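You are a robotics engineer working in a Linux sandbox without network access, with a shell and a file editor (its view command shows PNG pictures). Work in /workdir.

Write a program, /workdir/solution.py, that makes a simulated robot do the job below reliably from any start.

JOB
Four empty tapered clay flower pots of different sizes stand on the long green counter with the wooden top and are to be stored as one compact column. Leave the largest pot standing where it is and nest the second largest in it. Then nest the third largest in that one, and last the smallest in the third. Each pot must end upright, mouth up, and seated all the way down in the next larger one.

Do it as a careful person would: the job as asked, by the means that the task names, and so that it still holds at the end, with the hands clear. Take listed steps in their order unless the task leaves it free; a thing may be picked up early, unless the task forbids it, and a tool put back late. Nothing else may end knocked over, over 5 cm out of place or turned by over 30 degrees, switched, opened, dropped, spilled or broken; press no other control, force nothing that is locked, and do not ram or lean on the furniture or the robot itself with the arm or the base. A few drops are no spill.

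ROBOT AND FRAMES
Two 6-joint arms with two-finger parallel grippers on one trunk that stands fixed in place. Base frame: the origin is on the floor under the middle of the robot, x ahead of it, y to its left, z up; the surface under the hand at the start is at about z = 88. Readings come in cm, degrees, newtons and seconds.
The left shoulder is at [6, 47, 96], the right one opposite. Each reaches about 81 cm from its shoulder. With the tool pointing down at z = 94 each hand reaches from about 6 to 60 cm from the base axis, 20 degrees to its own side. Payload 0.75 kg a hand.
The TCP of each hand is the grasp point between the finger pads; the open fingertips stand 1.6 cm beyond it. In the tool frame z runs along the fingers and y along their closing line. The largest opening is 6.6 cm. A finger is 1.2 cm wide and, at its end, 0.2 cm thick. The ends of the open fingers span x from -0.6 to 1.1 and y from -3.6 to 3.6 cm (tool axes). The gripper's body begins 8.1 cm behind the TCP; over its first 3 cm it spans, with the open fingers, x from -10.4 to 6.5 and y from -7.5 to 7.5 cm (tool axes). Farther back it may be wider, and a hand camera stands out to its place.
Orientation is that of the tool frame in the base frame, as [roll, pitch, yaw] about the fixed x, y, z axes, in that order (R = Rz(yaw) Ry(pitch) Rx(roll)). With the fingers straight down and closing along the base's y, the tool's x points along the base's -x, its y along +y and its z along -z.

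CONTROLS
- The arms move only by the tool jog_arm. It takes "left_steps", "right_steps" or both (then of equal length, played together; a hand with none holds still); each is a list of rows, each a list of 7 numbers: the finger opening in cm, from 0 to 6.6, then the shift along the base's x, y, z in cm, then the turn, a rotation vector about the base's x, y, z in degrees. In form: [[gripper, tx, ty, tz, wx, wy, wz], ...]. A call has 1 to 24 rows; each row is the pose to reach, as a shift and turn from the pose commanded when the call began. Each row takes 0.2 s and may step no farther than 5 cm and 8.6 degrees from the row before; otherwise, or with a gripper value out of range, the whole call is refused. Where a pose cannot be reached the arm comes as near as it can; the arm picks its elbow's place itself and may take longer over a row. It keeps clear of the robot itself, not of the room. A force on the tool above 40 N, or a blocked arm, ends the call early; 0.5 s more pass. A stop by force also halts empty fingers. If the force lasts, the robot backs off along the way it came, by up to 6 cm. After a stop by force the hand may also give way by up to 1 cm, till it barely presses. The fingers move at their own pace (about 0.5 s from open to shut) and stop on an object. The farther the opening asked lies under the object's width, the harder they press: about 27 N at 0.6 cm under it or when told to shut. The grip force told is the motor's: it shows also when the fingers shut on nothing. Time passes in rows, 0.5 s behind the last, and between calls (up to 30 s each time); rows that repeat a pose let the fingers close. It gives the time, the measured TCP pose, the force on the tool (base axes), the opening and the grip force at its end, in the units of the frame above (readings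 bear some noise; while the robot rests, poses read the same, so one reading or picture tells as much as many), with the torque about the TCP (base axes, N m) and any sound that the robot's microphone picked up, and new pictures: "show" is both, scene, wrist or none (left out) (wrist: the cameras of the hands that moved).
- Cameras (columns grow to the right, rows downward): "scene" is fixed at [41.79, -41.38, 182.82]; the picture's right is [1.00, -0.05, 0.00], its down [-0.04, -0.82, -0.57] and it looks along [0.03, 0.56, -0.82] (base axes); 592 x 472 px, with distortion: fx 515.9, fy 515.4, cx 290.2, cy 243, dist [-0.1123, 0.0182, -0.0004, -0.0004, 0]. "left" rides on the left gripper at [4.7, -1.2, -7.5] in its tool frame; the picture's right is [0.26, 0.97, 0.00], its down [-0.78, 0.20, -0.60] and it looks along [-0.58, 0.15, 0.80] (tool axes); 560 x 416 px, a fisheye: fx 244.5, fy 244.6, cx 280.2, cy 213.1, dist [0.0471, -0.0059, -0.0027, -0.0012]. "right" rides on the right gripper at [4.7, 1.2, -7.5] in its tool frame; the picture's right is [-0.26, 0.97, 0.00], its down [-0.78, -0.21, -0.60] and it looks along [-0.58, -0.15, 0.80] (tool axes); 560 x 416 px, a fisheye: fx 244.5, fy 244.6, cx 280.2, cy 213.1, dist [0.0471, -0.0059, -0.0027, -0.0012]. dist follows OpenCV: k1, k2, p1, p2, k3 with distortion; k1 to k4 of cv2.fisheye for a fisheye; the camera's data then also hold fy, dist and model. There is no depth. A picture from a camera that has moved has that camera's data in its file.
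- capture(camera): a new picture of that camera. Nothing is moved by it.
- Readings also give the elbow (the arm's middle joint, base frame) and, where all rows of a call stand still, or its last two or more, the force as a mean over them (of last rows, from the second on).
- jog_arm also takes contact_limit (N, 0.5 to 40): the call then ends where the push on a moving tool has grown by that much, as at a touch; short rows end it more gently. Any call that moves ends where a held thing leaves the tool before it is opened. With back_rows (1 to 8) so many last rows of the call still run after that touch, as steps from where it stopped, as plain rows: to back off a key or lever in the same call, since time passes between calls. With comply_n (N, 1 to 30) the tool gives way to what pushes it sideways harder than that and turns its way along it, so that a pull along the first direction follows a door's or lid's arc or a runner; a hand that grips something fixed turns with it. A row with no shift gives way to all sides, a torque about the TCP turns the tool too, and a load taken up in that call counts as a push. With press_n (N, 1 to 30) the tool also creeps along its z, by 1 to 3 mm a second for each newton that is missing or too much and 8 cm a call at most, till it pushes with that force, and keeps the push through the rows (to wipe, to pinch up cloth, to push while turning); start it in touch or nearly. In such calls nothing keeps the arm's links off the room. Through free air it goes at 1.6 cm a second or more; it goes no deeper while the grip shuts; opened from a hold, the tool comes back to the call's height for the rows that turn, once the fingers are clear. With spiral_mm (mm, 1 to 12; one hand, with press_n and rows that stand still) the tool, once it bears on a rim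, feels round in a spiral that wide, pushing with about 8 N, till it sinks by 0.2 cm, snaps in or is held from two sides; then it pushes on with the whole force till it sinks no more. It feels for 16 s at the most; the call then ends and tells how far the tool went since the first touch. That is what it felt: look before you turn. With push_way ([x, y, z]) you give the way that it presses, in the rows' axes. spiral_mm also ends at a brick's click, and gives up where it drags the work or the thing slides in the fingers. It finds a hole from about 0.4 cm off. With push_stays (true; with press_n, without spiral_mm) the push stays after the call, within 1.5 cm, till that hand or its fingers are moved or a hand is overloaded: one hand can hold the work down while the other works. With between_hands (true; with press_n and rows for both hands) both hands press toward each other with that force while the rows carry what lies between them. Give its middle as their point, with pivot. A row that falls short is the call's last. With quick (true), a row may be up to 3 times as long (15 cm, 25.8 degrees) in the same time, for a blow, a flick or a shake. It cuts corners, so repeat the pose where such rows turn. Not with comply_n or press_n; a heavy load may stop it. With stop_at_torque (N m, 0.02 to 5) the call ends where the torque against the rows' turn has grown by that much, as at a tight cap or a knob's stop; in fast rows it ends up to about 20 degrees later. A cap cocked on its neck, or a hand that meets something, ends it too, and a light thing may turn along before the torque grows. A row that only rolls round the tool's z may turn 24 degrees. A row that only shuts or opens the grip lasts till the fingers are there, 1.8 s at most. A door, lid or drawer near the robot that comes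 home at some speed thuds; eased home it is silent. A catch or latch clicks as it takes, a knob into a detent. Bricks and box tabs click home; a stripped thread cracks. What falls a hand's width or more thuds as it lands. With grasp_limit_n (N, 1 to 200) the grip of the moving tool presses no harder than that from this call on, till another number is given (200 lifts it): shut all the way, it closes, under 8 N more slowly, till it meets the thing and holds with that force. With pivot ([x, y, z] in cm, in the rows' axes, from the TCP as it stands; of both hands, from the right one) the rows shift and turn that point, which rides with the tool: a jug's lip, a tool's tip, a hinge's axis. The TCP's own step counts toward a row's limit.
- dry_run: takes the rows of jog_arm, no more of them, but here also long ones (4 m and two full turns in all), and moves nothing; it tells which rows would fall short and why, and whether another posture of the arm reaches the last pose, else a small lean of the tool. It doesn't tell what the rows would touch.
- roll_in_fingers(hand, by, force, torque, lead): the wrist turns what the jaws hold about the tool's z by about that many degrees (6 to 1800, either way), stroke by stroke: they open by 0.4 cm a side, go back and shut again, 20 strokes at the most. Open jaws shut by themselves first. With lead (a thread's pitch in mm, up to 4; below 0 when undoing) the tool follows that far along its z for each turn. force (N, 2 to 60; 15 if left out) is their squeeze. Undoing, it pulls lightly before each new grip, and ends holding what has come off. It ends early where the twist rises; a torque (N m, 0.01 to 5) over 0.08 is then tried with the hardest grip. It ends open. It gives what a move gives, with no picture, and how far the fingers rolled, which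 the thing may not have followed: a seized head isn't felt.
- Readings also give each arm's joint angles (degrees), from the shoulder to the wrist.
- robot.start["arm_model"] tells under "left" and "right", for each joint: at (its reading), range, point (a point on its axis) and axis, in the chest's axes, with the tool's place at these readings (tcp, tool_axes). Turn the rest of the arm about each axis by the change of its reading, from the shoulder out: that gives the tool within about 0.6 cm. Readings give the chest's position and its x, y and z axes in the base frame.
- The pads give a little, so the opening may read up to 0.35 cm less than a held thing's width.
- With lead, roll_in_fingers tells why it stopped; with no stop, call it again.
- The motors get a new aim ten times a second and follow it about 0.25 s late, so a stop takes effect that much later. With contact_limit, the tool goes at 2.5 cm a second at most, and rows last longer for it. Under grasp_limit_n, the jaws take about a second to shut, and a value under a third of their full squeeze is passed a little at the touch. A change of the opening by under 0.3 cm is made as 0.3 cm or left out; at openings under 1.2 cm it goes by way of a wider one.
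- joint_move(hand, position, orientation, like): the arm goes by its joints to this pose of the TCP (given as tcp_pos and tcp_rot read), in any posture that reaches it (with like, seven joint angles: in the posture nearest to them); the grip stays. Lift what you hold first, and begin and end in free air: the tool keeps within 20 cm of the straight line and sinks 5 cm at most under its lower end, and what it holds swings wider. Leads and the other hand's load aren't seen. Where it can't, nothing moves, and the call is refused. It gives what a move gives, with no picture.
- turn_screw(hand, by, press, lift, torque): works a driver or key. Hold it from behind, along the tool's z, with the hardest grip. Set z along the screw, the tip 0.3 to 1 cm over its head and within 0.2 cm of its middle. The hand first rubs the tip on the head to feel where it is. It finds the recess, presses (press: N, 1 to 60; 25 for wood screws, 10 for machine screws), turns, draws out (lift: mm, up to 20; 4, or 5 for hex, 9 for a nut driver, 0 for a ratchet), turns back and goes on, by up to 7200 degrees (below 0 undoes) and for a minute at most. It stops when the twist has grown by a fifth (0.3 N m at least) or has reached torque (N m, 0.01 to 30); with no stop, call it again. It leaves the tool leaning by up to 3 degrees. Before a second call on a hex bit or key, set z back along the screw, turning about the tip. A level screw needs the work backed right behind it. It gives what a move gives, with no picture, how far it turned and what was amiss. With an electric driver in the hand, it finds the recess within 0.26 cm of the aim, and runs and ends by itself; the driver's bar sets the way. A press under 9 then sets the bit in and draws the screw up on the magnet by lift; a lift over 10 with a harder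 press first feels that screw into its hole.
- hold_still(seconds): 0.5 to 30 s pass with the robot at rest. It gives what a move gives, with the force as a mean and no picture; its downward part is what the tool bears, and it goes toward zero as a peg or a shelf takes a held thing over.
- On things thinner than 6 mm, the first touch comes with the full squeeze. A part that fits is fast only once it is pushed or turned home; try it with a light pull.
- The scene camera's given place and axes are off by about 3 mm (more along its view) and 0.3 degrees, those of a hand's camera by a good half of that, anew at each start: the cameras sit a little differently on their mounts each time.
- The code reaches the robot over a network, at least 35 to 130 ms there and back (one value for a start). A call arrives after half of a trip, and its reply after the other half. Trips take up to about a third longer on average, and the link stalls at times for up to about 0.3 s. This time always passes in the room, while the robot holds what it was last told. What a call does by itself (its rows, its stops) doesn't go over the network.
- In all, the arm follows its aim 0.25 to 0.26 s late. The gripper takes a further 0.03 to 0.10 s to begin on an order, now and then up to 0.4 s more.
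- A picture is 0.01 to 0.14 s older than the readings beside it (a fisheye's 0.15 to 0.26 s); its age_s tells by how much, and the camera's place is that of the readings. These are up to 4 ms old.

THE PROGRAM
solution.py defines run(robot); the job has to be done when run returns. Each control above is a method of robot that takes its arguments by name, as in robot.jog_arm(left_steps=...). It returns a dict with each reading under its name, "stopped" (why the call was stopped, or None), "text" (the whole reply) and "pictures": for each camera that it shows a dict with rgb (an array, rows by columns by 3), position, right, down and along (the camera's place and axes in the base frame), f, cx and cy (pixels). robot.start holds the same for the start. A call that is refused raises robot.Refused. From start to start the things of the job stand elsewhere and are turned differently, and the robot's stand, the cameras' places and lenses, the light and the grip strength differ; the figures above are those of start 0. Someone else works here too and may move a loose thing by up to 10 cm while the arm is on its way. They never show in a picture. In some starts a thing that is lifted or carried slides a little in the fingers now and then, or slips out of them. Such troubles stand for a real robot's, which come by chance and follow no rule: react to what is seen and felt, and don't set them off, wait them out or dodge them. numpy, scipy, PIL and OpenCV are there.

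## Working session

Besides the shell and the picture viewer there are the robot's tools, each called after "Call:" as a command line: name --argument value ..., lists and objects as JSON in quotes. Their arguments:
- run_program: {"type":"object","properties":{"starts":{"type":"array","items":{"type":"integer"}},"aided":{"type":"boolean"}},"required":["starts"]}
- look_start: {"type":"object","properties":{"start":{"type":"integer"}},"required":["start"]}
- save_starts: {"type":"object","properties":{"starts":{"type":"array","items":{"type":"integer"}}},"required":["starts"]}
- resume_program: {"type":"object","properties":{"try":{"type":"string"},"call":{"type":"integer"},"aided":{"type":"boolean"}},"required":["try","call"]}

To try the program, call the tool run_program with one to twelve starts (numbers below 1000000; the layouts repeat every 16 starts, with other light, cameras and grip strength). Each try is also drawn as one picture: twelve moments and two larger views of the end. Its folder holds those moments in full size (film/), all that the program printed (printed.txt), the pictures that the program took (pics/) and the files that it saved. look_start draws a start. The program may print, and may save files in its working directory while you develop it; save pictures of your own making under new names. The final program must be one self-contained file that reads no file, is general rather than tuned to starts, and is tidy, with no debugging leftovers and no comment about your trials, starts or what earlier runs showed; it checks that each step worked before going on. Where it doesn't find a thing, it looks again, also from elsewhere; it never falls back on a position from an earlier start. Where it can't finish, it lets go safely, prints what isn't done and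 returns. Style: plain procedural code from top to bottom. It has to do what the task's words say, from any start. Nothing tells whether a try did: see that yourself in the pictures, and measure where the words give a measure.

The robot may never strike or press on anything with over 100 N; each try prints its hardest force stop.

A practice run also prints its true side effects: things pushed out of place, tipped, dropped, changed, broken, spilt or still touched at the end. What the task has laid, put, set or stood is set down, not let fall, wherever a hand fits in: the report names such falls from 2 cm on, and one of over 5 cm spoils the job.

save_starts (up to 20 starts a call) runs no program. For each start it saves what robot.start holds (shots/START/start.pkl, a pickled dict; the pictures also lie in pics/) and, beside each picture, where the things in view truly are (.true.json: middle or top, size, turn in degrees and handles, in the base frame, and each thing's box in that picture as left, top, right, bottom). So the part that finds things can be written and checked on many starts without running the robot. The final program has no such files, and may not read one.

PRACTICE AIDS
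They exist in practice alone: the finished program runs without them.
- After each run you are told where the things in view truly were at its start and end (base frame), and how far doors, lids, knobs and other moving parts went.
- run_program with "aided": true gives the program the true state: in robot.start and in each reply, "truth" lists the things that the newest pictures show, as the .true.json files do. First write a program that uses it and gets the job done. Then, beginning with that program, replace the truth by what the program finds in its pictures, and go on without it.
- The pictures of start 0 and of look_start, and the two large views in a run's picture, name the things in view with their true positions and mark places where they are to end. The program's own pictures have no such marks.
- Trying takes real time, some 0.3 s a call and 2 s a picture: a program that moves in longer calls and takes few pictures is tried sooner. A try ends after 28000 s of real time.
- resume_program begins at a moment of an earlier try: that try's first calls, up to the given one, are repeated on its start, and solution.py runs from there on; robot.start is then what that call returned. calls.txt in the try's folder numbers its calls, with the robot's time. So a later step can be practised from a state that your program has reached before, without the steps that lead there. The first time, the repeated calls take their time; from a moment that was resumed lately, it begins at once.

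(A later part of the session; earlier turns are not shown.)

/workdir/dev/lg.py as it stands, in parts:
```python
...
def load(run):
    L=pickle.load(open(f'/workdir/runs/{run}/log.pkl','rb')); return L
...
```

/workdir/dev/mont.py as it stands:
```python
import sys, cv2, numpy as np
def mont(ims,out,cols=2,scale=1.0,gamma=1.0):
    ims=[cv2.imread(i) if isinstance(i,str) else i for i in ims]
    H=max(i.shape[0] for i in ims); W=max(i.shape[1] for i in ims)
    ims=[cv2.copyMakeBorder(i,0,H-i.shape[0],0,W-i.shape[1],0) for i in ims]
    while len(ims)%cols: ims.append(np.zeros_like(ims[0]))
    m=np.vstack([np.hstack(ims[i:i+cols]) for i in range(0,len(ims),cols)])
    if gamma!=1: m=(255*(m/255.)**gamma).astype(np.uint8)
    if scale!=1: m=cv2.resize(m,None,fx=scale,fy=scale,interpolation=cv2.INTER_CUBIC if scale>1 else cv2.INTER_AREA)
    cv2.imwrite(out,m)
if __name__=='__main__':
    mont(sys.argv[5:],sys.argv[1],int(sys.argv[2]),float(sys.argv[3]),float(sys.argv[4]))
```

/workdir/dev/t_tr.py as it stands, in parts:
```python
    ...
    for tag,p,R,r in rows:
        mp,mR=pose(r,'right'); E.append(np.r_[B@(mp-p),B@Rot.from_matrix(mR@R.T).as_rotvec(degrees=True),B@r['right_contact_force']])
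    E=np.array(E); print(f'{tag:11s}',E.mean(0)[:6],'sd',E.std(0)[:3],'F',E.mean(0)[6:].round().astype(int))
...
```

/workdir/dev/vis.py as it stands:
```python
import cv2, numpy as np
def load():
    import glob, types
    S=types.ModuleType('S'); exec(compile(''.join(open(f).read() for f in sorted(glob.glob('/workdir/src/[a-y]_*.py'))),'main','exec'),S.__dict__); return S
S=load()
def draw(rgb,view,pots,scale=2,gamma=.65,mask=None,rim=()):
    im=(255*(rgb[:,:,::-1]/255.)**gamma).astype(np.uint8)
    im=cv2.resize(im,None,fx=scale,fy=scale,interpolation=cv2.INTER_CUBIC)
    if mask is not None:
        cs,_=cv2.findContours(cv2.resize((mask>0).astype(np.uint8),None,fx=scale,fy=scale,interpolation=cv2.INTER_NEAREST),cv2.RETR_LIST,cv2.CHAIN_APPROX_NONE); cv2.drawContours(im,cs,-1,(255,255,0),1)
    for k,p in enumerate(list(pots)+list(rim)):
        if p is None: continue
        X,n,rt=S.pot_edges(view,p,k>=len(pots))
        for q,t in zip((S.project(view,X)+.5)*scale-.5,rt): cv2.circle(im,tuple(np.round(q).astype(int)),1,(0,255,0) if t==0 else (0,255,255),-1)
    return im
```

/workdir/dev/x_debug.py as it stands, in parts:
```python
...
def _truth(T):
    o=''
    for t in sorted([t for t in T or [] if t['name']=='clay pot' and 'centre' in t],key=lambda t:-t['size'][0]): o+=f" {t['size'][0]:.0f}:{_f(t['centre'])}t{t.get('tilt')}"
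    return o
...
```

```bash
cd /workdir; for s in 8 0 3 13; do echo == $s; grep -E "STOP|failed|False|plan_move|is_seated|Error|finger_room" runs/009_start$s/trace.txt | cut -c1-215 | sed 's/hand_view<//; s/<nest<run//; s/<nest//' | head -24; done; grep -n "" runs/009_start13/trace.txt | sed -n '/plan_move: 6/,+14p' | head -16 | cut -c1-170
```

```text
== 8
#5 plan_move: 9.0 right t30 s1 c11 nest True goal [46.7 -4.6 97.7]
#29 finger_room: 0.35
#35 view 46 is_seated tcp [41.3 -8.1 108.1] open 1.3  11:[46.8 -4.8 92.9]t0 9:[47.0 -4.9 93.5]t1 7:[50.2 -28.8 91.1]t0 6:[36.1 -31.2 90.7]t0
     fit 11 is_seated at [47.52 -4.67 96.50] d [0.59 0.16 -0.63] ax [0.8 0.6] m 0.83 n 87 0.0s
     fit 9 is_seated at [47.38 -4.88 96.69] d [-0.14 -0.21 0.45] ax [-0.8 -0.1] m 0.96 n 89 0.0s
#35 is_seated: True
#35 plan_move: 7.0 right t27 s-1 c10 nest True goal [46.8 -4.9 96.8]
#51 lower_into_column: False
#58 plan_move: 7.0 right t27 s-1 c10 nest True goal [46.8 -4.9 96.8]
#79 lower_into_column: False
#86 plan_move: 7.0 right t27 s-1 c10 nest True goal [46.8 -4.9 96.8]
#101 lower_into_column: False
#108 plan_move: 7.0 right t27 s-1 c10 nest True goal [46.8 -4.9 96.8]
#127 lower_into_column: False
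#134 plan_move: 7.0 right t27 s-1 c10 nest True goal [46.8 -4.9 96.8]
#152 lower_into_column: False
#159 plan_move: 7.0 right t27 s-1 c10 nest True goal [46.8 -4.9 96.8]
#174 lower_into_column: False
#181 plan_move: 7.0 right t27 s-1 c10 nest True goal [46.8 -4.9 96.8]
#211 finger_room: 0.92
#214 reach: failed miss [-0.2 0.4 1.3] lower_into_column
#221 view 293 is_seated tcp [43.8 -7.8 106.5] open 1.3  11:[56.3 -9.2 92.9]t0 9:[56.3 -9.2 92.9]t0 7:[50.0 -4.6 91.2]t0 6:[36.1 -31.2 90.7]t0
     fit 11 is_seated at [46.90 -5.76 95.98] d [-0.85 -1.00 -1.27] ax [1.5 2.1] m 0.35 n 15 0.2s
     fit 7 is_seated at [46.65 -5.78 94.31] d [-0.22 0.02 -0.57] ax [2.6 2.3] m 0.25 n 11 0.1s
== 0
#4 plan_move: 9.0 left t54 s-1 c21 nest True goal [59.3 4.2 97.7]
#23 STOP stopped in row 3 (left hand): the force on the tool passed its limit at 40 N (the readings are from after the stop); the commanded pose is now the measured one | clock: 43.8 left_tcp_pos: [55.48, 1.45, 107.
#23 reach: failed miss [0.1 -0.1 -0.8] lower_into_column
#29 finger_room: 0.90
#37 view 48 is_seated tcp [52.2 5.7 107.8] open 1.32  11:[58.9 3.8 92.9]t0 9:[59.0 3.8 93.5]t0 7:[67.5 -15.3 91.1]t0 6:[43.6 -11.6 90.7]t0
     fit 11 is_seated at [59.52 3.54 97.37] d [0.03 -0.03 -0.08] ax [1.9 -0.1] m 0.92 n 88 0.1s
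     fit 9 is_seated at [59.58 3.59 97.19] d [0.07 0.05 0.06] ax [-0.3 0.1] m 0.90 n 88 0.0s
#37 is_seated: True
#37 plan_move: 7.0 right t51 s1 c8 nest False goal [42.0 4.0 94.3]
#57 plan_move: 7.0 left t54 s-1 c21 nest True goal [59.5 3.6 96.8]
#85 finger_room: 1.80
#93 view 124 is_seated tcp [53.2 5.9 106.4] open 1.28  11:[58.9 3.8 92.9]t0 9:[59.0 3.9 93.5]t1 7:[59.2 3.9 94.1]t2 6:[43.6 -11.6 90.7]t0
     fit 11 is_seated at [59.66 3.49 97.41] d [0.20 -0.08 -0.19] ax [0.9 -0.6] m 0.94 n 86 0.1s
     fit 7 is_seated at [59.74 3.57 96.98] d [0.10 0.07 0.66] ax [-1.6 -0.4] m 0.96 n 75 0.0s
#93 is_seated: False
#113 nest: False
== 3
#5 plan_move: 9.0 left t42 s-1 c16 nest True goal [47.7 -1.5 97.7]
#32 finger_room: 0.53
#40 view 51 is_seated tcp [42.5 2.0 108.3] open 1.33  11:[48.0 -1.6 92.9]t0 9:[48.0 -1.6 92.9]t0 7:[58.7 -25.7 91.1]t0 6:[32.8 -5.9 90.7]t0
     fit 11 is_seated at [47.88 -2.12 98.26] d [-0.12 -0.58 -0.13] ax [0.5 0.0] m 0.87 n 90 0.1s
     fit 9 is_seated at [47.89 -2.15 97.48] d [0.02 -0.03 -0.53] ax [-0.4 0.8] m 0.90 n 76 0.0s
#40 is_seated: True
#40 plan_move: 7.0 right t36 s1 c16 nest True goal [48.0 -1.6 96.8]
#71 finger_room: 0.92
#77 view 103 is_seated tcp [43.1 -5.2 106.7] open 1.29  11:[47.8 -1.6 92.9]t0 9:[47.8 -1.6 92.9]t0 7:[47.8 -1.6 92.5]t0 6:[32.8 -5.9 90.7]t0
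     fit 11 is_seated at [48.24 -1.68 97.92] d [0.20 0.17 -0.26] ax [0.3 0.1] m 0.82 n 98 0.1s
     fit 7 is_seated at [48.17 -1.72 95.93] d [-0.07 -0.03 -0.89] ax [0.4 -0.2] m 0.91 n 43 0.0s
#77 is_seated: False
#98 nest: False
== 13
#5 plan_move: 9.0 right t24 s1 c8 nest True goal [48.6 -15.2 97.7]
#31 finger_room: 0.01
#38 view 49 is_seated tcp [42.5 -15.4 108.2] open 1.3  11:[48.6 -14.4 92.9]t0 9:[48.7 -14.6 93.5]t1 7:[56.4 -30.0 91.1]t0 6:[39.9 -38.2 90.7]t0
     fit 11 is_seated at [49.15 -14.49 96.89] d [0.56 0.16 -0.33] ax [0.8 0.3] m 0.84 n 87 0.1s
     fit 9 is_seated at [48.98 -14.61 97.07] d [-0.16 -0.12 0.43] ax [-0.3 -0.1] m 0.93 n 88 0.0s
#38 is_seated: True
#38 plan_move: 7.0 right t24 s1 c8 nest True goal [48.5 -14.7 96.8]
#61 finger_room: 0.65
#69 view 94 is_seated tcp [43.4 -15.8 106.5] open 1.3  11:[48.6 -14.4 92.9]t0 9:[48.6 -14.5 93.5]t0 7:[48.6 -14.4 93.2]t0 6:[39.9 -38.2 90.7]t0
     fit 11 is_seated at [49.04 -14.49 97.22] d [0.21 0.12 -0.14] ax [0.3 -0.3] m 0.88 n 88 0.1s
     fit 7 is_seated at [49.10 -14.44 95.63] d [0.06 0.04 -0.49] ax [0.5 -1.0] m 0.92 n 57 0.0s
#69 is_seated: True
#69 plan_move: 6.0 right t24 s-1 c8 nest True goal [48.9 -14.6 97.8]
#82 lower_into_column: False
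#89 plan_move: 6.0 right t24 s-1 c8 nest True goal [48.9 -14.6 97.8]
#103 lower_into_column: False
#109 plan_move: 6.0 right t24 s-1 c8 nest True goal [48.9 -14.6 97.8]
#134 lower_into_column: False
#140 plan_move: 6.0 right t24 s-1 c8 nest True goal [48.9 -14.6 97.8]
#154 lower_into_column: False
#161 plan_move: 6.0 right t24 s-1 c8 nest True goal [48.9 -14.6 97.8]
#179 pick: False
#179 plan_move: 6.0 right t24 s-1 c8 nest True goal [48.9 -14.6 97.8]
#181 STOP None | clock: 295.7 left_tcp_pos: [29.98, 46.99, 116.49] left_tcp_rot: [179.9, -0.6, -179.9] left_contact_force: [0.5, -0.2, -0.1] left_ft_torque: [0.01, 0.04, -0.03] left_opening: 6.6 left_grip_force: 0.0
69:#69 plan_move: 6.0 right t24 s-1 c8 nest True goal [48.9 -14.6 97.8]
70:#73 view 100 hand_view<pick<nest tcp [33.8 -42.8 98.5] open 3.0  11:[48.6 -14.4 92.9]t0 9:[48.6 -14.5 93.5]t0 7:[48.6 -14.4 93.2]t0 6:[39.9 -38.2 90.7]t0
71:     fit 6 sight<pick<nest at [40.00 -38.27 93.28] d [-0.28 0.59 -0.12] ax [-1.3 -0.7] m 0.83 n 31 0.1s
72:#75 view 103 hand_view<pick<nest tcp [40.4 -41.1 97.0] open 3.0  11:[48.6 -14.4 92.9]t0 9:[48.6 -14.5 93.5]t0 7:[48.6 -14.4 93.2]t0 6:[39.9 -38.2 90.7]t0
73:     fit 6 sight<pick<nest at [40.02 -38.25 93.03] d [0.06 0.05 -0.20] ax [0.2 -0.4] m 0.86 n 82 0.1s
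74:#77 view 106 hand_view<pick<nest tcp [40.3 -40.8 93.8] open 3.0  11:[48.6 -14.4 92.9]t0 9:[48.6 -14.5 93.5]t0 7:[48.6 -14.4 93.2]t0 6:[39.9 -38.2 90.7]t0
75:     fit 6 sight<pick<nest at [39.95 -38.19 93.10] d [-0.08 0.08 0.09] ax [-0.4 -0.2] m 0.90 n 87 0.1s
76:#78 set_fingers: 0.0 -> 0.67 lean [-0.0 -0.5 -0.0]
77:#80 view 110 hand_view<pick<nest tcp [40.4 -40.8 96.2] open 0.67  11:[48.6 -14.4 92.9]t0 9:[48.6 -14.5 93.5]t0 7:[48.6 -14.4 93.2]t0 6:[40.0 -38.2 93.1]t1
78:     fit 6 follow<pick<nest at [40.02 -38.25 95.45] d [-0.06 -0.02 -0.09] ax [-0.2 0.3] m 0.79 n 57 0.2s
79:#80 pick: True
80:#82 view 113 hand_view<check<lower_into_column tcp [36.9 -11.4 95.5] open 0.67  11:[48.6 -14.4 92.9]t0 9:[48.6 -14.5 93.5]t0 7:[48.6 -14.4 93.2]t0 6:[35.3 -9.1 92.5]t1
81:     fit 6 follow<check<lower_into_column at [35.60 -9.09 94.61] d [0.03 0.17 -0.16] ax [-0.5 2.8] m 0.82 n 58 0.1s
82:     fit 11 sight<check<lower_into_column at [49.08 -14.79 97.49] d [0.24 -0.18 0.13] ax [0.1 0.2] m 0.87 n 14 0.1s
83:#82 lower_into_column: False
87:#89 plan_move: 6.0 right t24 s-1 c8 nest True goal [48.9 -14.6 97.8]
```

```bash
cd /workdir; sed -n '/^#35 plan_move/,/^#58/p' runs/009_start8/trace.txt | cut -c1-190 | tail -12; sed -n '/^#181 plan_move/,/^#221/p' runs/009_start8/trace.txt | cut -c1-190 | tail -18;  cd dev; python lg.py x1.8 c2 009_start13 113 94 009_start3 51 009_start8 46
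```

```text
#46 set_fingers: 0.0 -> 0.65 lean [-1.8 -1.9 1.0]
#48 view 64 hand_view<pick<nest tcp [51.3 -31.9 96.8] open 0.61  11:[46.8 -4.8 92.9]t0 9:[47.0 -4.9 93.5]t1 7:[50.7 -29.4 93.1]t6 6:[36.1 -31.2 90.7]t0
     fit 7 follow<pick<nest at [50.75 -28.86 95.65] d [0.32 -0.27 -0.41] ax [-2.2 6.5] m 0.96 n 71 0.1s
#48 pick: True
#51 view 68 hand_view<check<lower_into_column tcp [37.1 0.4 96.2] open 0.61  11:[46.8 -4.8 92.9]t0 9:[47.0 -4.9 93.5]t1 7:[36.3 3.4 92.2]t3 6:[36.1 -31.2 90.7]t0
     fit 7 follow<check<lower_into_column at [36.92 3.53 95.30] d [0.05 -0.00 -0.06] ax [-0.6 1.8] m 0.84 n 63 0.1s
     fit 11 sight<check<lower_into_column at [48.34 -5.19 97.57] d [1.41 -0.37 0.45] ax [-0.9 0.3] m 1.00 n 12 0.1s
#51 lower_into_column: False
#54 view 73 hand_view<set_down<nest tcp [49.8 -31.5 97.0] open 0.61  11:[46.8 -4.8 92.9]t0 9:[47.0 -4.9 93.5]t1 7:[49.9 -28.5 93.8]t1 6:[36.1 -31.2 90.7]t0
     fit 7 follow<set_down<nest at [49.99 -28.44 96.30] d [-0.09 -0.06 0.01] ax [0.3 -0.4] m 1.00 n 75 0.1s
#57 set_fingers: 1.3 -> 1.3 lean [-1.8 -1.9 1.0]
#58 plan_move: 7.0 right t27 s-1 c10 nest True goal [46.8 -4.9 96.8]
#199 view 262 hand_view<check<lower_into_column tcp [38.2 1.4 96.2] open 0.58  11:[46.8 -4.8 92.9]t0 9:[47.0 -4.9 93.5]t1 7:[37.5 4.5 92.7]t4 6:[36.1 -31.2 90.7]t0
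     fit 7 follow<check<lower_into_column at [37.07 4.11 95.90] d [-0.08 -0.19 0.26] ax [-4.2 -4.9] m 0.74 n 49 0.2s
     fit 11 sight<check<lower_into_column at [47.74 -4.76 97.30] d [0.81 0.06 0.18] ax [-2.3 -1.6] m 0.91 n 22 0.1s
#203 view 268 hand_view<check<lower_into_column tcp [48.2 -6.7 105.8] open 0.58  11:[51.4 -9.8 92.9]t0 9:[51.5 -9.9 93.5]t1 7:[47.9 -3.5 102.6]t12 6:[36.1 -31.2 90.7]t0
     fit 7 follow<check<lower_into_column at [46.75 -4.49 104.37] d [-0.33 -0.37 -1.10] ax [-6.2 -3.6] m 0.64 n 45 0.2s
     fit 11 sight<check<lower_into_column at [47.96 -5.89 98.79] d [0.21 -1.14 1.53] ax [0.5 1.3] m 0.39 n 19 0.2s
#207 view 274 hand_view<check<lower_into_column tcp [47.9 -6.0 102.9] open 0.58  11:[51.8 -10.1 92.9]t0 9:[51.9 -10.3 93.5]t1 7:[48.3 -2.9 99.8]t24 6:[36.1 -31.2 90.7]t0
     fit 7 follow<check<lower_into_column at [46.46 -4.16 101.50] d [-0.18 -0.10 -0.16] ax [-10.4 -8.2] m 0.60 n 46 0.2s
     fit 7 follow<check<lower_into_column at [47.08 -2.76 101.60] d [0.44 1.29 -0.07] ax [-11.9 -4.2] m 0.59 n 46 0.2s
     fit 11 sight<check<lower_into_column at [49.26 -5.34 97.61] d [1.51 -0.59 0.36] ax [7.9 8.1] m 0.52 n 35 0.2s
#211 view 281 hand_view<check<lower_into_column tcp [48.1 -6.2 101.3] open 0.58  11:[51.8 -10.1 92.9]t0 9:[51.9 -10.3 93.5]t1 7:[48.4 -3.1 98.1]t24 6:[36.1 -31.2 90.7]t0
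     fit 7 follow<check<lower_into_column at [46.69 -4.15 100.18] d [-0.10 0.01 0.16] ax [-6.9 -0.9] m 0.67 n 29 0.2s
     fit 11 sight<check<lower_into_column at [47.30 -4.35 98.02] d [-0.45 0.41 0.77] ax [2.1 -4.0] m 0.46 n 28 0.2s
#211 finger_room: 0.92
#214 reach: failed miss [-0.2 0.4 1.3] lower_into_column<nest<run
#216 set_fingers: 1.3 -> 1.08 lean [-1.6 -1.5 1.0]
#220 lower_into_column: True
#221 view 293 hand_view<is_seated<nest tcp [43.8 -7.8 106.5] open 1.3  11:[56.3 -9.2 92.9]t0 9:[56.3 -9.2 92.9]t0 7:[50.0 -4.6 91.2]t0 6:[36.1 -31.2 90.7]t0
```

View /workdir/tmp/a.png

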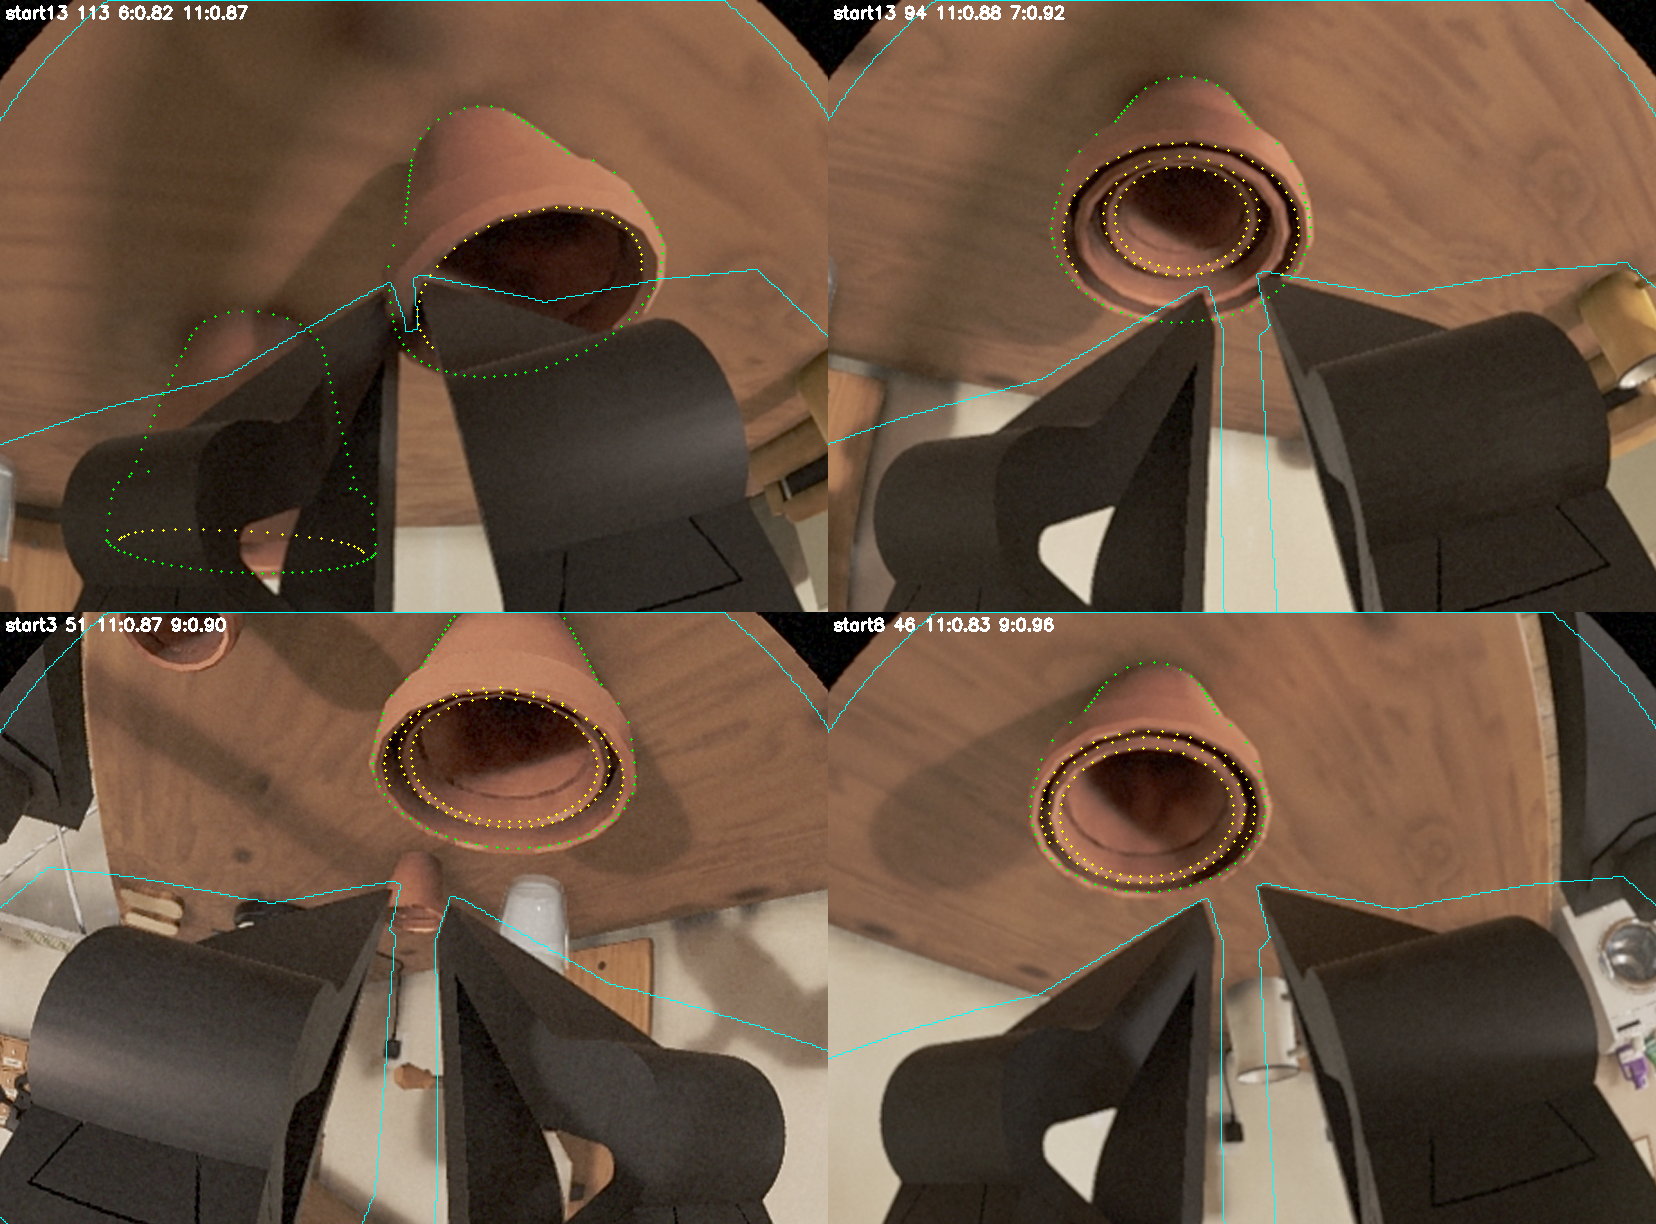

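```bash
cd /workdir/dev; python - <<'E'
from lg import *
np.set_printoptions(suppress=True,precision=1,linewidth=200)
L=load('009_start8')
for e in L:
    if e[0]=='call' and 197<=e[1]<=203:
        rows=np.array(e[3]['right_steps']); print(e[1],len(rows),e[4]['right_tcp_pos'],e[4]['right_contact_force'],e[4]['text'][-150:].replace('\n',' ') if 'sound' in e[4]['text'] or 'thud' in e[4]['text'] else '')
        if e[1]==200: print(rows[:,1:4].T)
    if e[0]=='view' and 197<=e[1]<=207: print([ (t['size'][0],t['centre'],t.get('turn')) for t in e[4] if t['name']=='clay pot' and 'centre' in t])
print([t for t in L[262][4] if t['name']=='clay pot'][0])
E
grep -E "^(19[89]|20[0-3])\b" ../runs/009_start8/calls.txt | cut -c1-150
```

```text
197 5 [38.3, 1.65, 97.58] [3.4, 6.3, -0.5] 
198 5 [38.18, 1.38, 96.22] [1.0, 0.5, -2.8] 
[(9.0, [47.0, -4.9, 93.5], None), (7.0, [37.5, 4.5, 92.7], None), (6.0, [36.1, -31.2, 90.7], None), (11.0, [46.8, -4.8, 92.9], None)]
200 20 [48.4, -6.56, 104.95] [-5.4, -4.4, -9.1] 
[[-0.  -0.  -0.  -0.   0.   0.   0.   1.1  2.1  3.2  4.3  5.5  6.6  7.7  8.8  9.9  9.9  9.9  9.9 10.2]
 [ 0.1  0.1  0.1  0.1  0.1  0.1  0.1 -1.2 -2.1 -3.1 -4.  -4.9 -5.8 -6.7 -7.6 -8.6 -8.6 -8.6 -8.6 -8.1]
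 [ 2.7  4.1  5.5  6.9  8.2  9.6 11.   7.9  7.9  7.9  7.9  7.9  7.9  7.9  7.9  7.9  7.9  7.9  7.9  9.6]]
201 5 [48.54, -6.79, 106.74] [-0.5, -0.3, -2.3] 
202 5 [48.22, -6.66, 105.79] [1.4, 1.1, -2.8] 
[(9.0, [51.5, -9.9, 93.5], None), (7.0, [47.9, -3.5, 102.6], None), (6.0, [36.1, -31.2, 90.7], None), (11.0, [51.4, -9.8, 92.9], None)]
[(9.0, [51.9, -10.3, 93.5], None), (7.0, [48.3, -2.9, 99.8], None), (6.0, [36.1, -31.2, 90.7], None), (11.0, [51.8, -10.1, 92.9], None)]
{'name': 'clay pot', 'centre': [47.0, -4.9, 93.5], 'size': [9.0, 9.0, 8.1], 'yaw': -3.0, 'tilt': 1, 'foot_top_z': [89.4, 97.7]}
198 323.6 s jog_arm
199 323.6 s capture
200 328.5 s jog_arm
201 330.0 s jog_arm
202 331.6 s jog_arm
203 331.6 s capture
```

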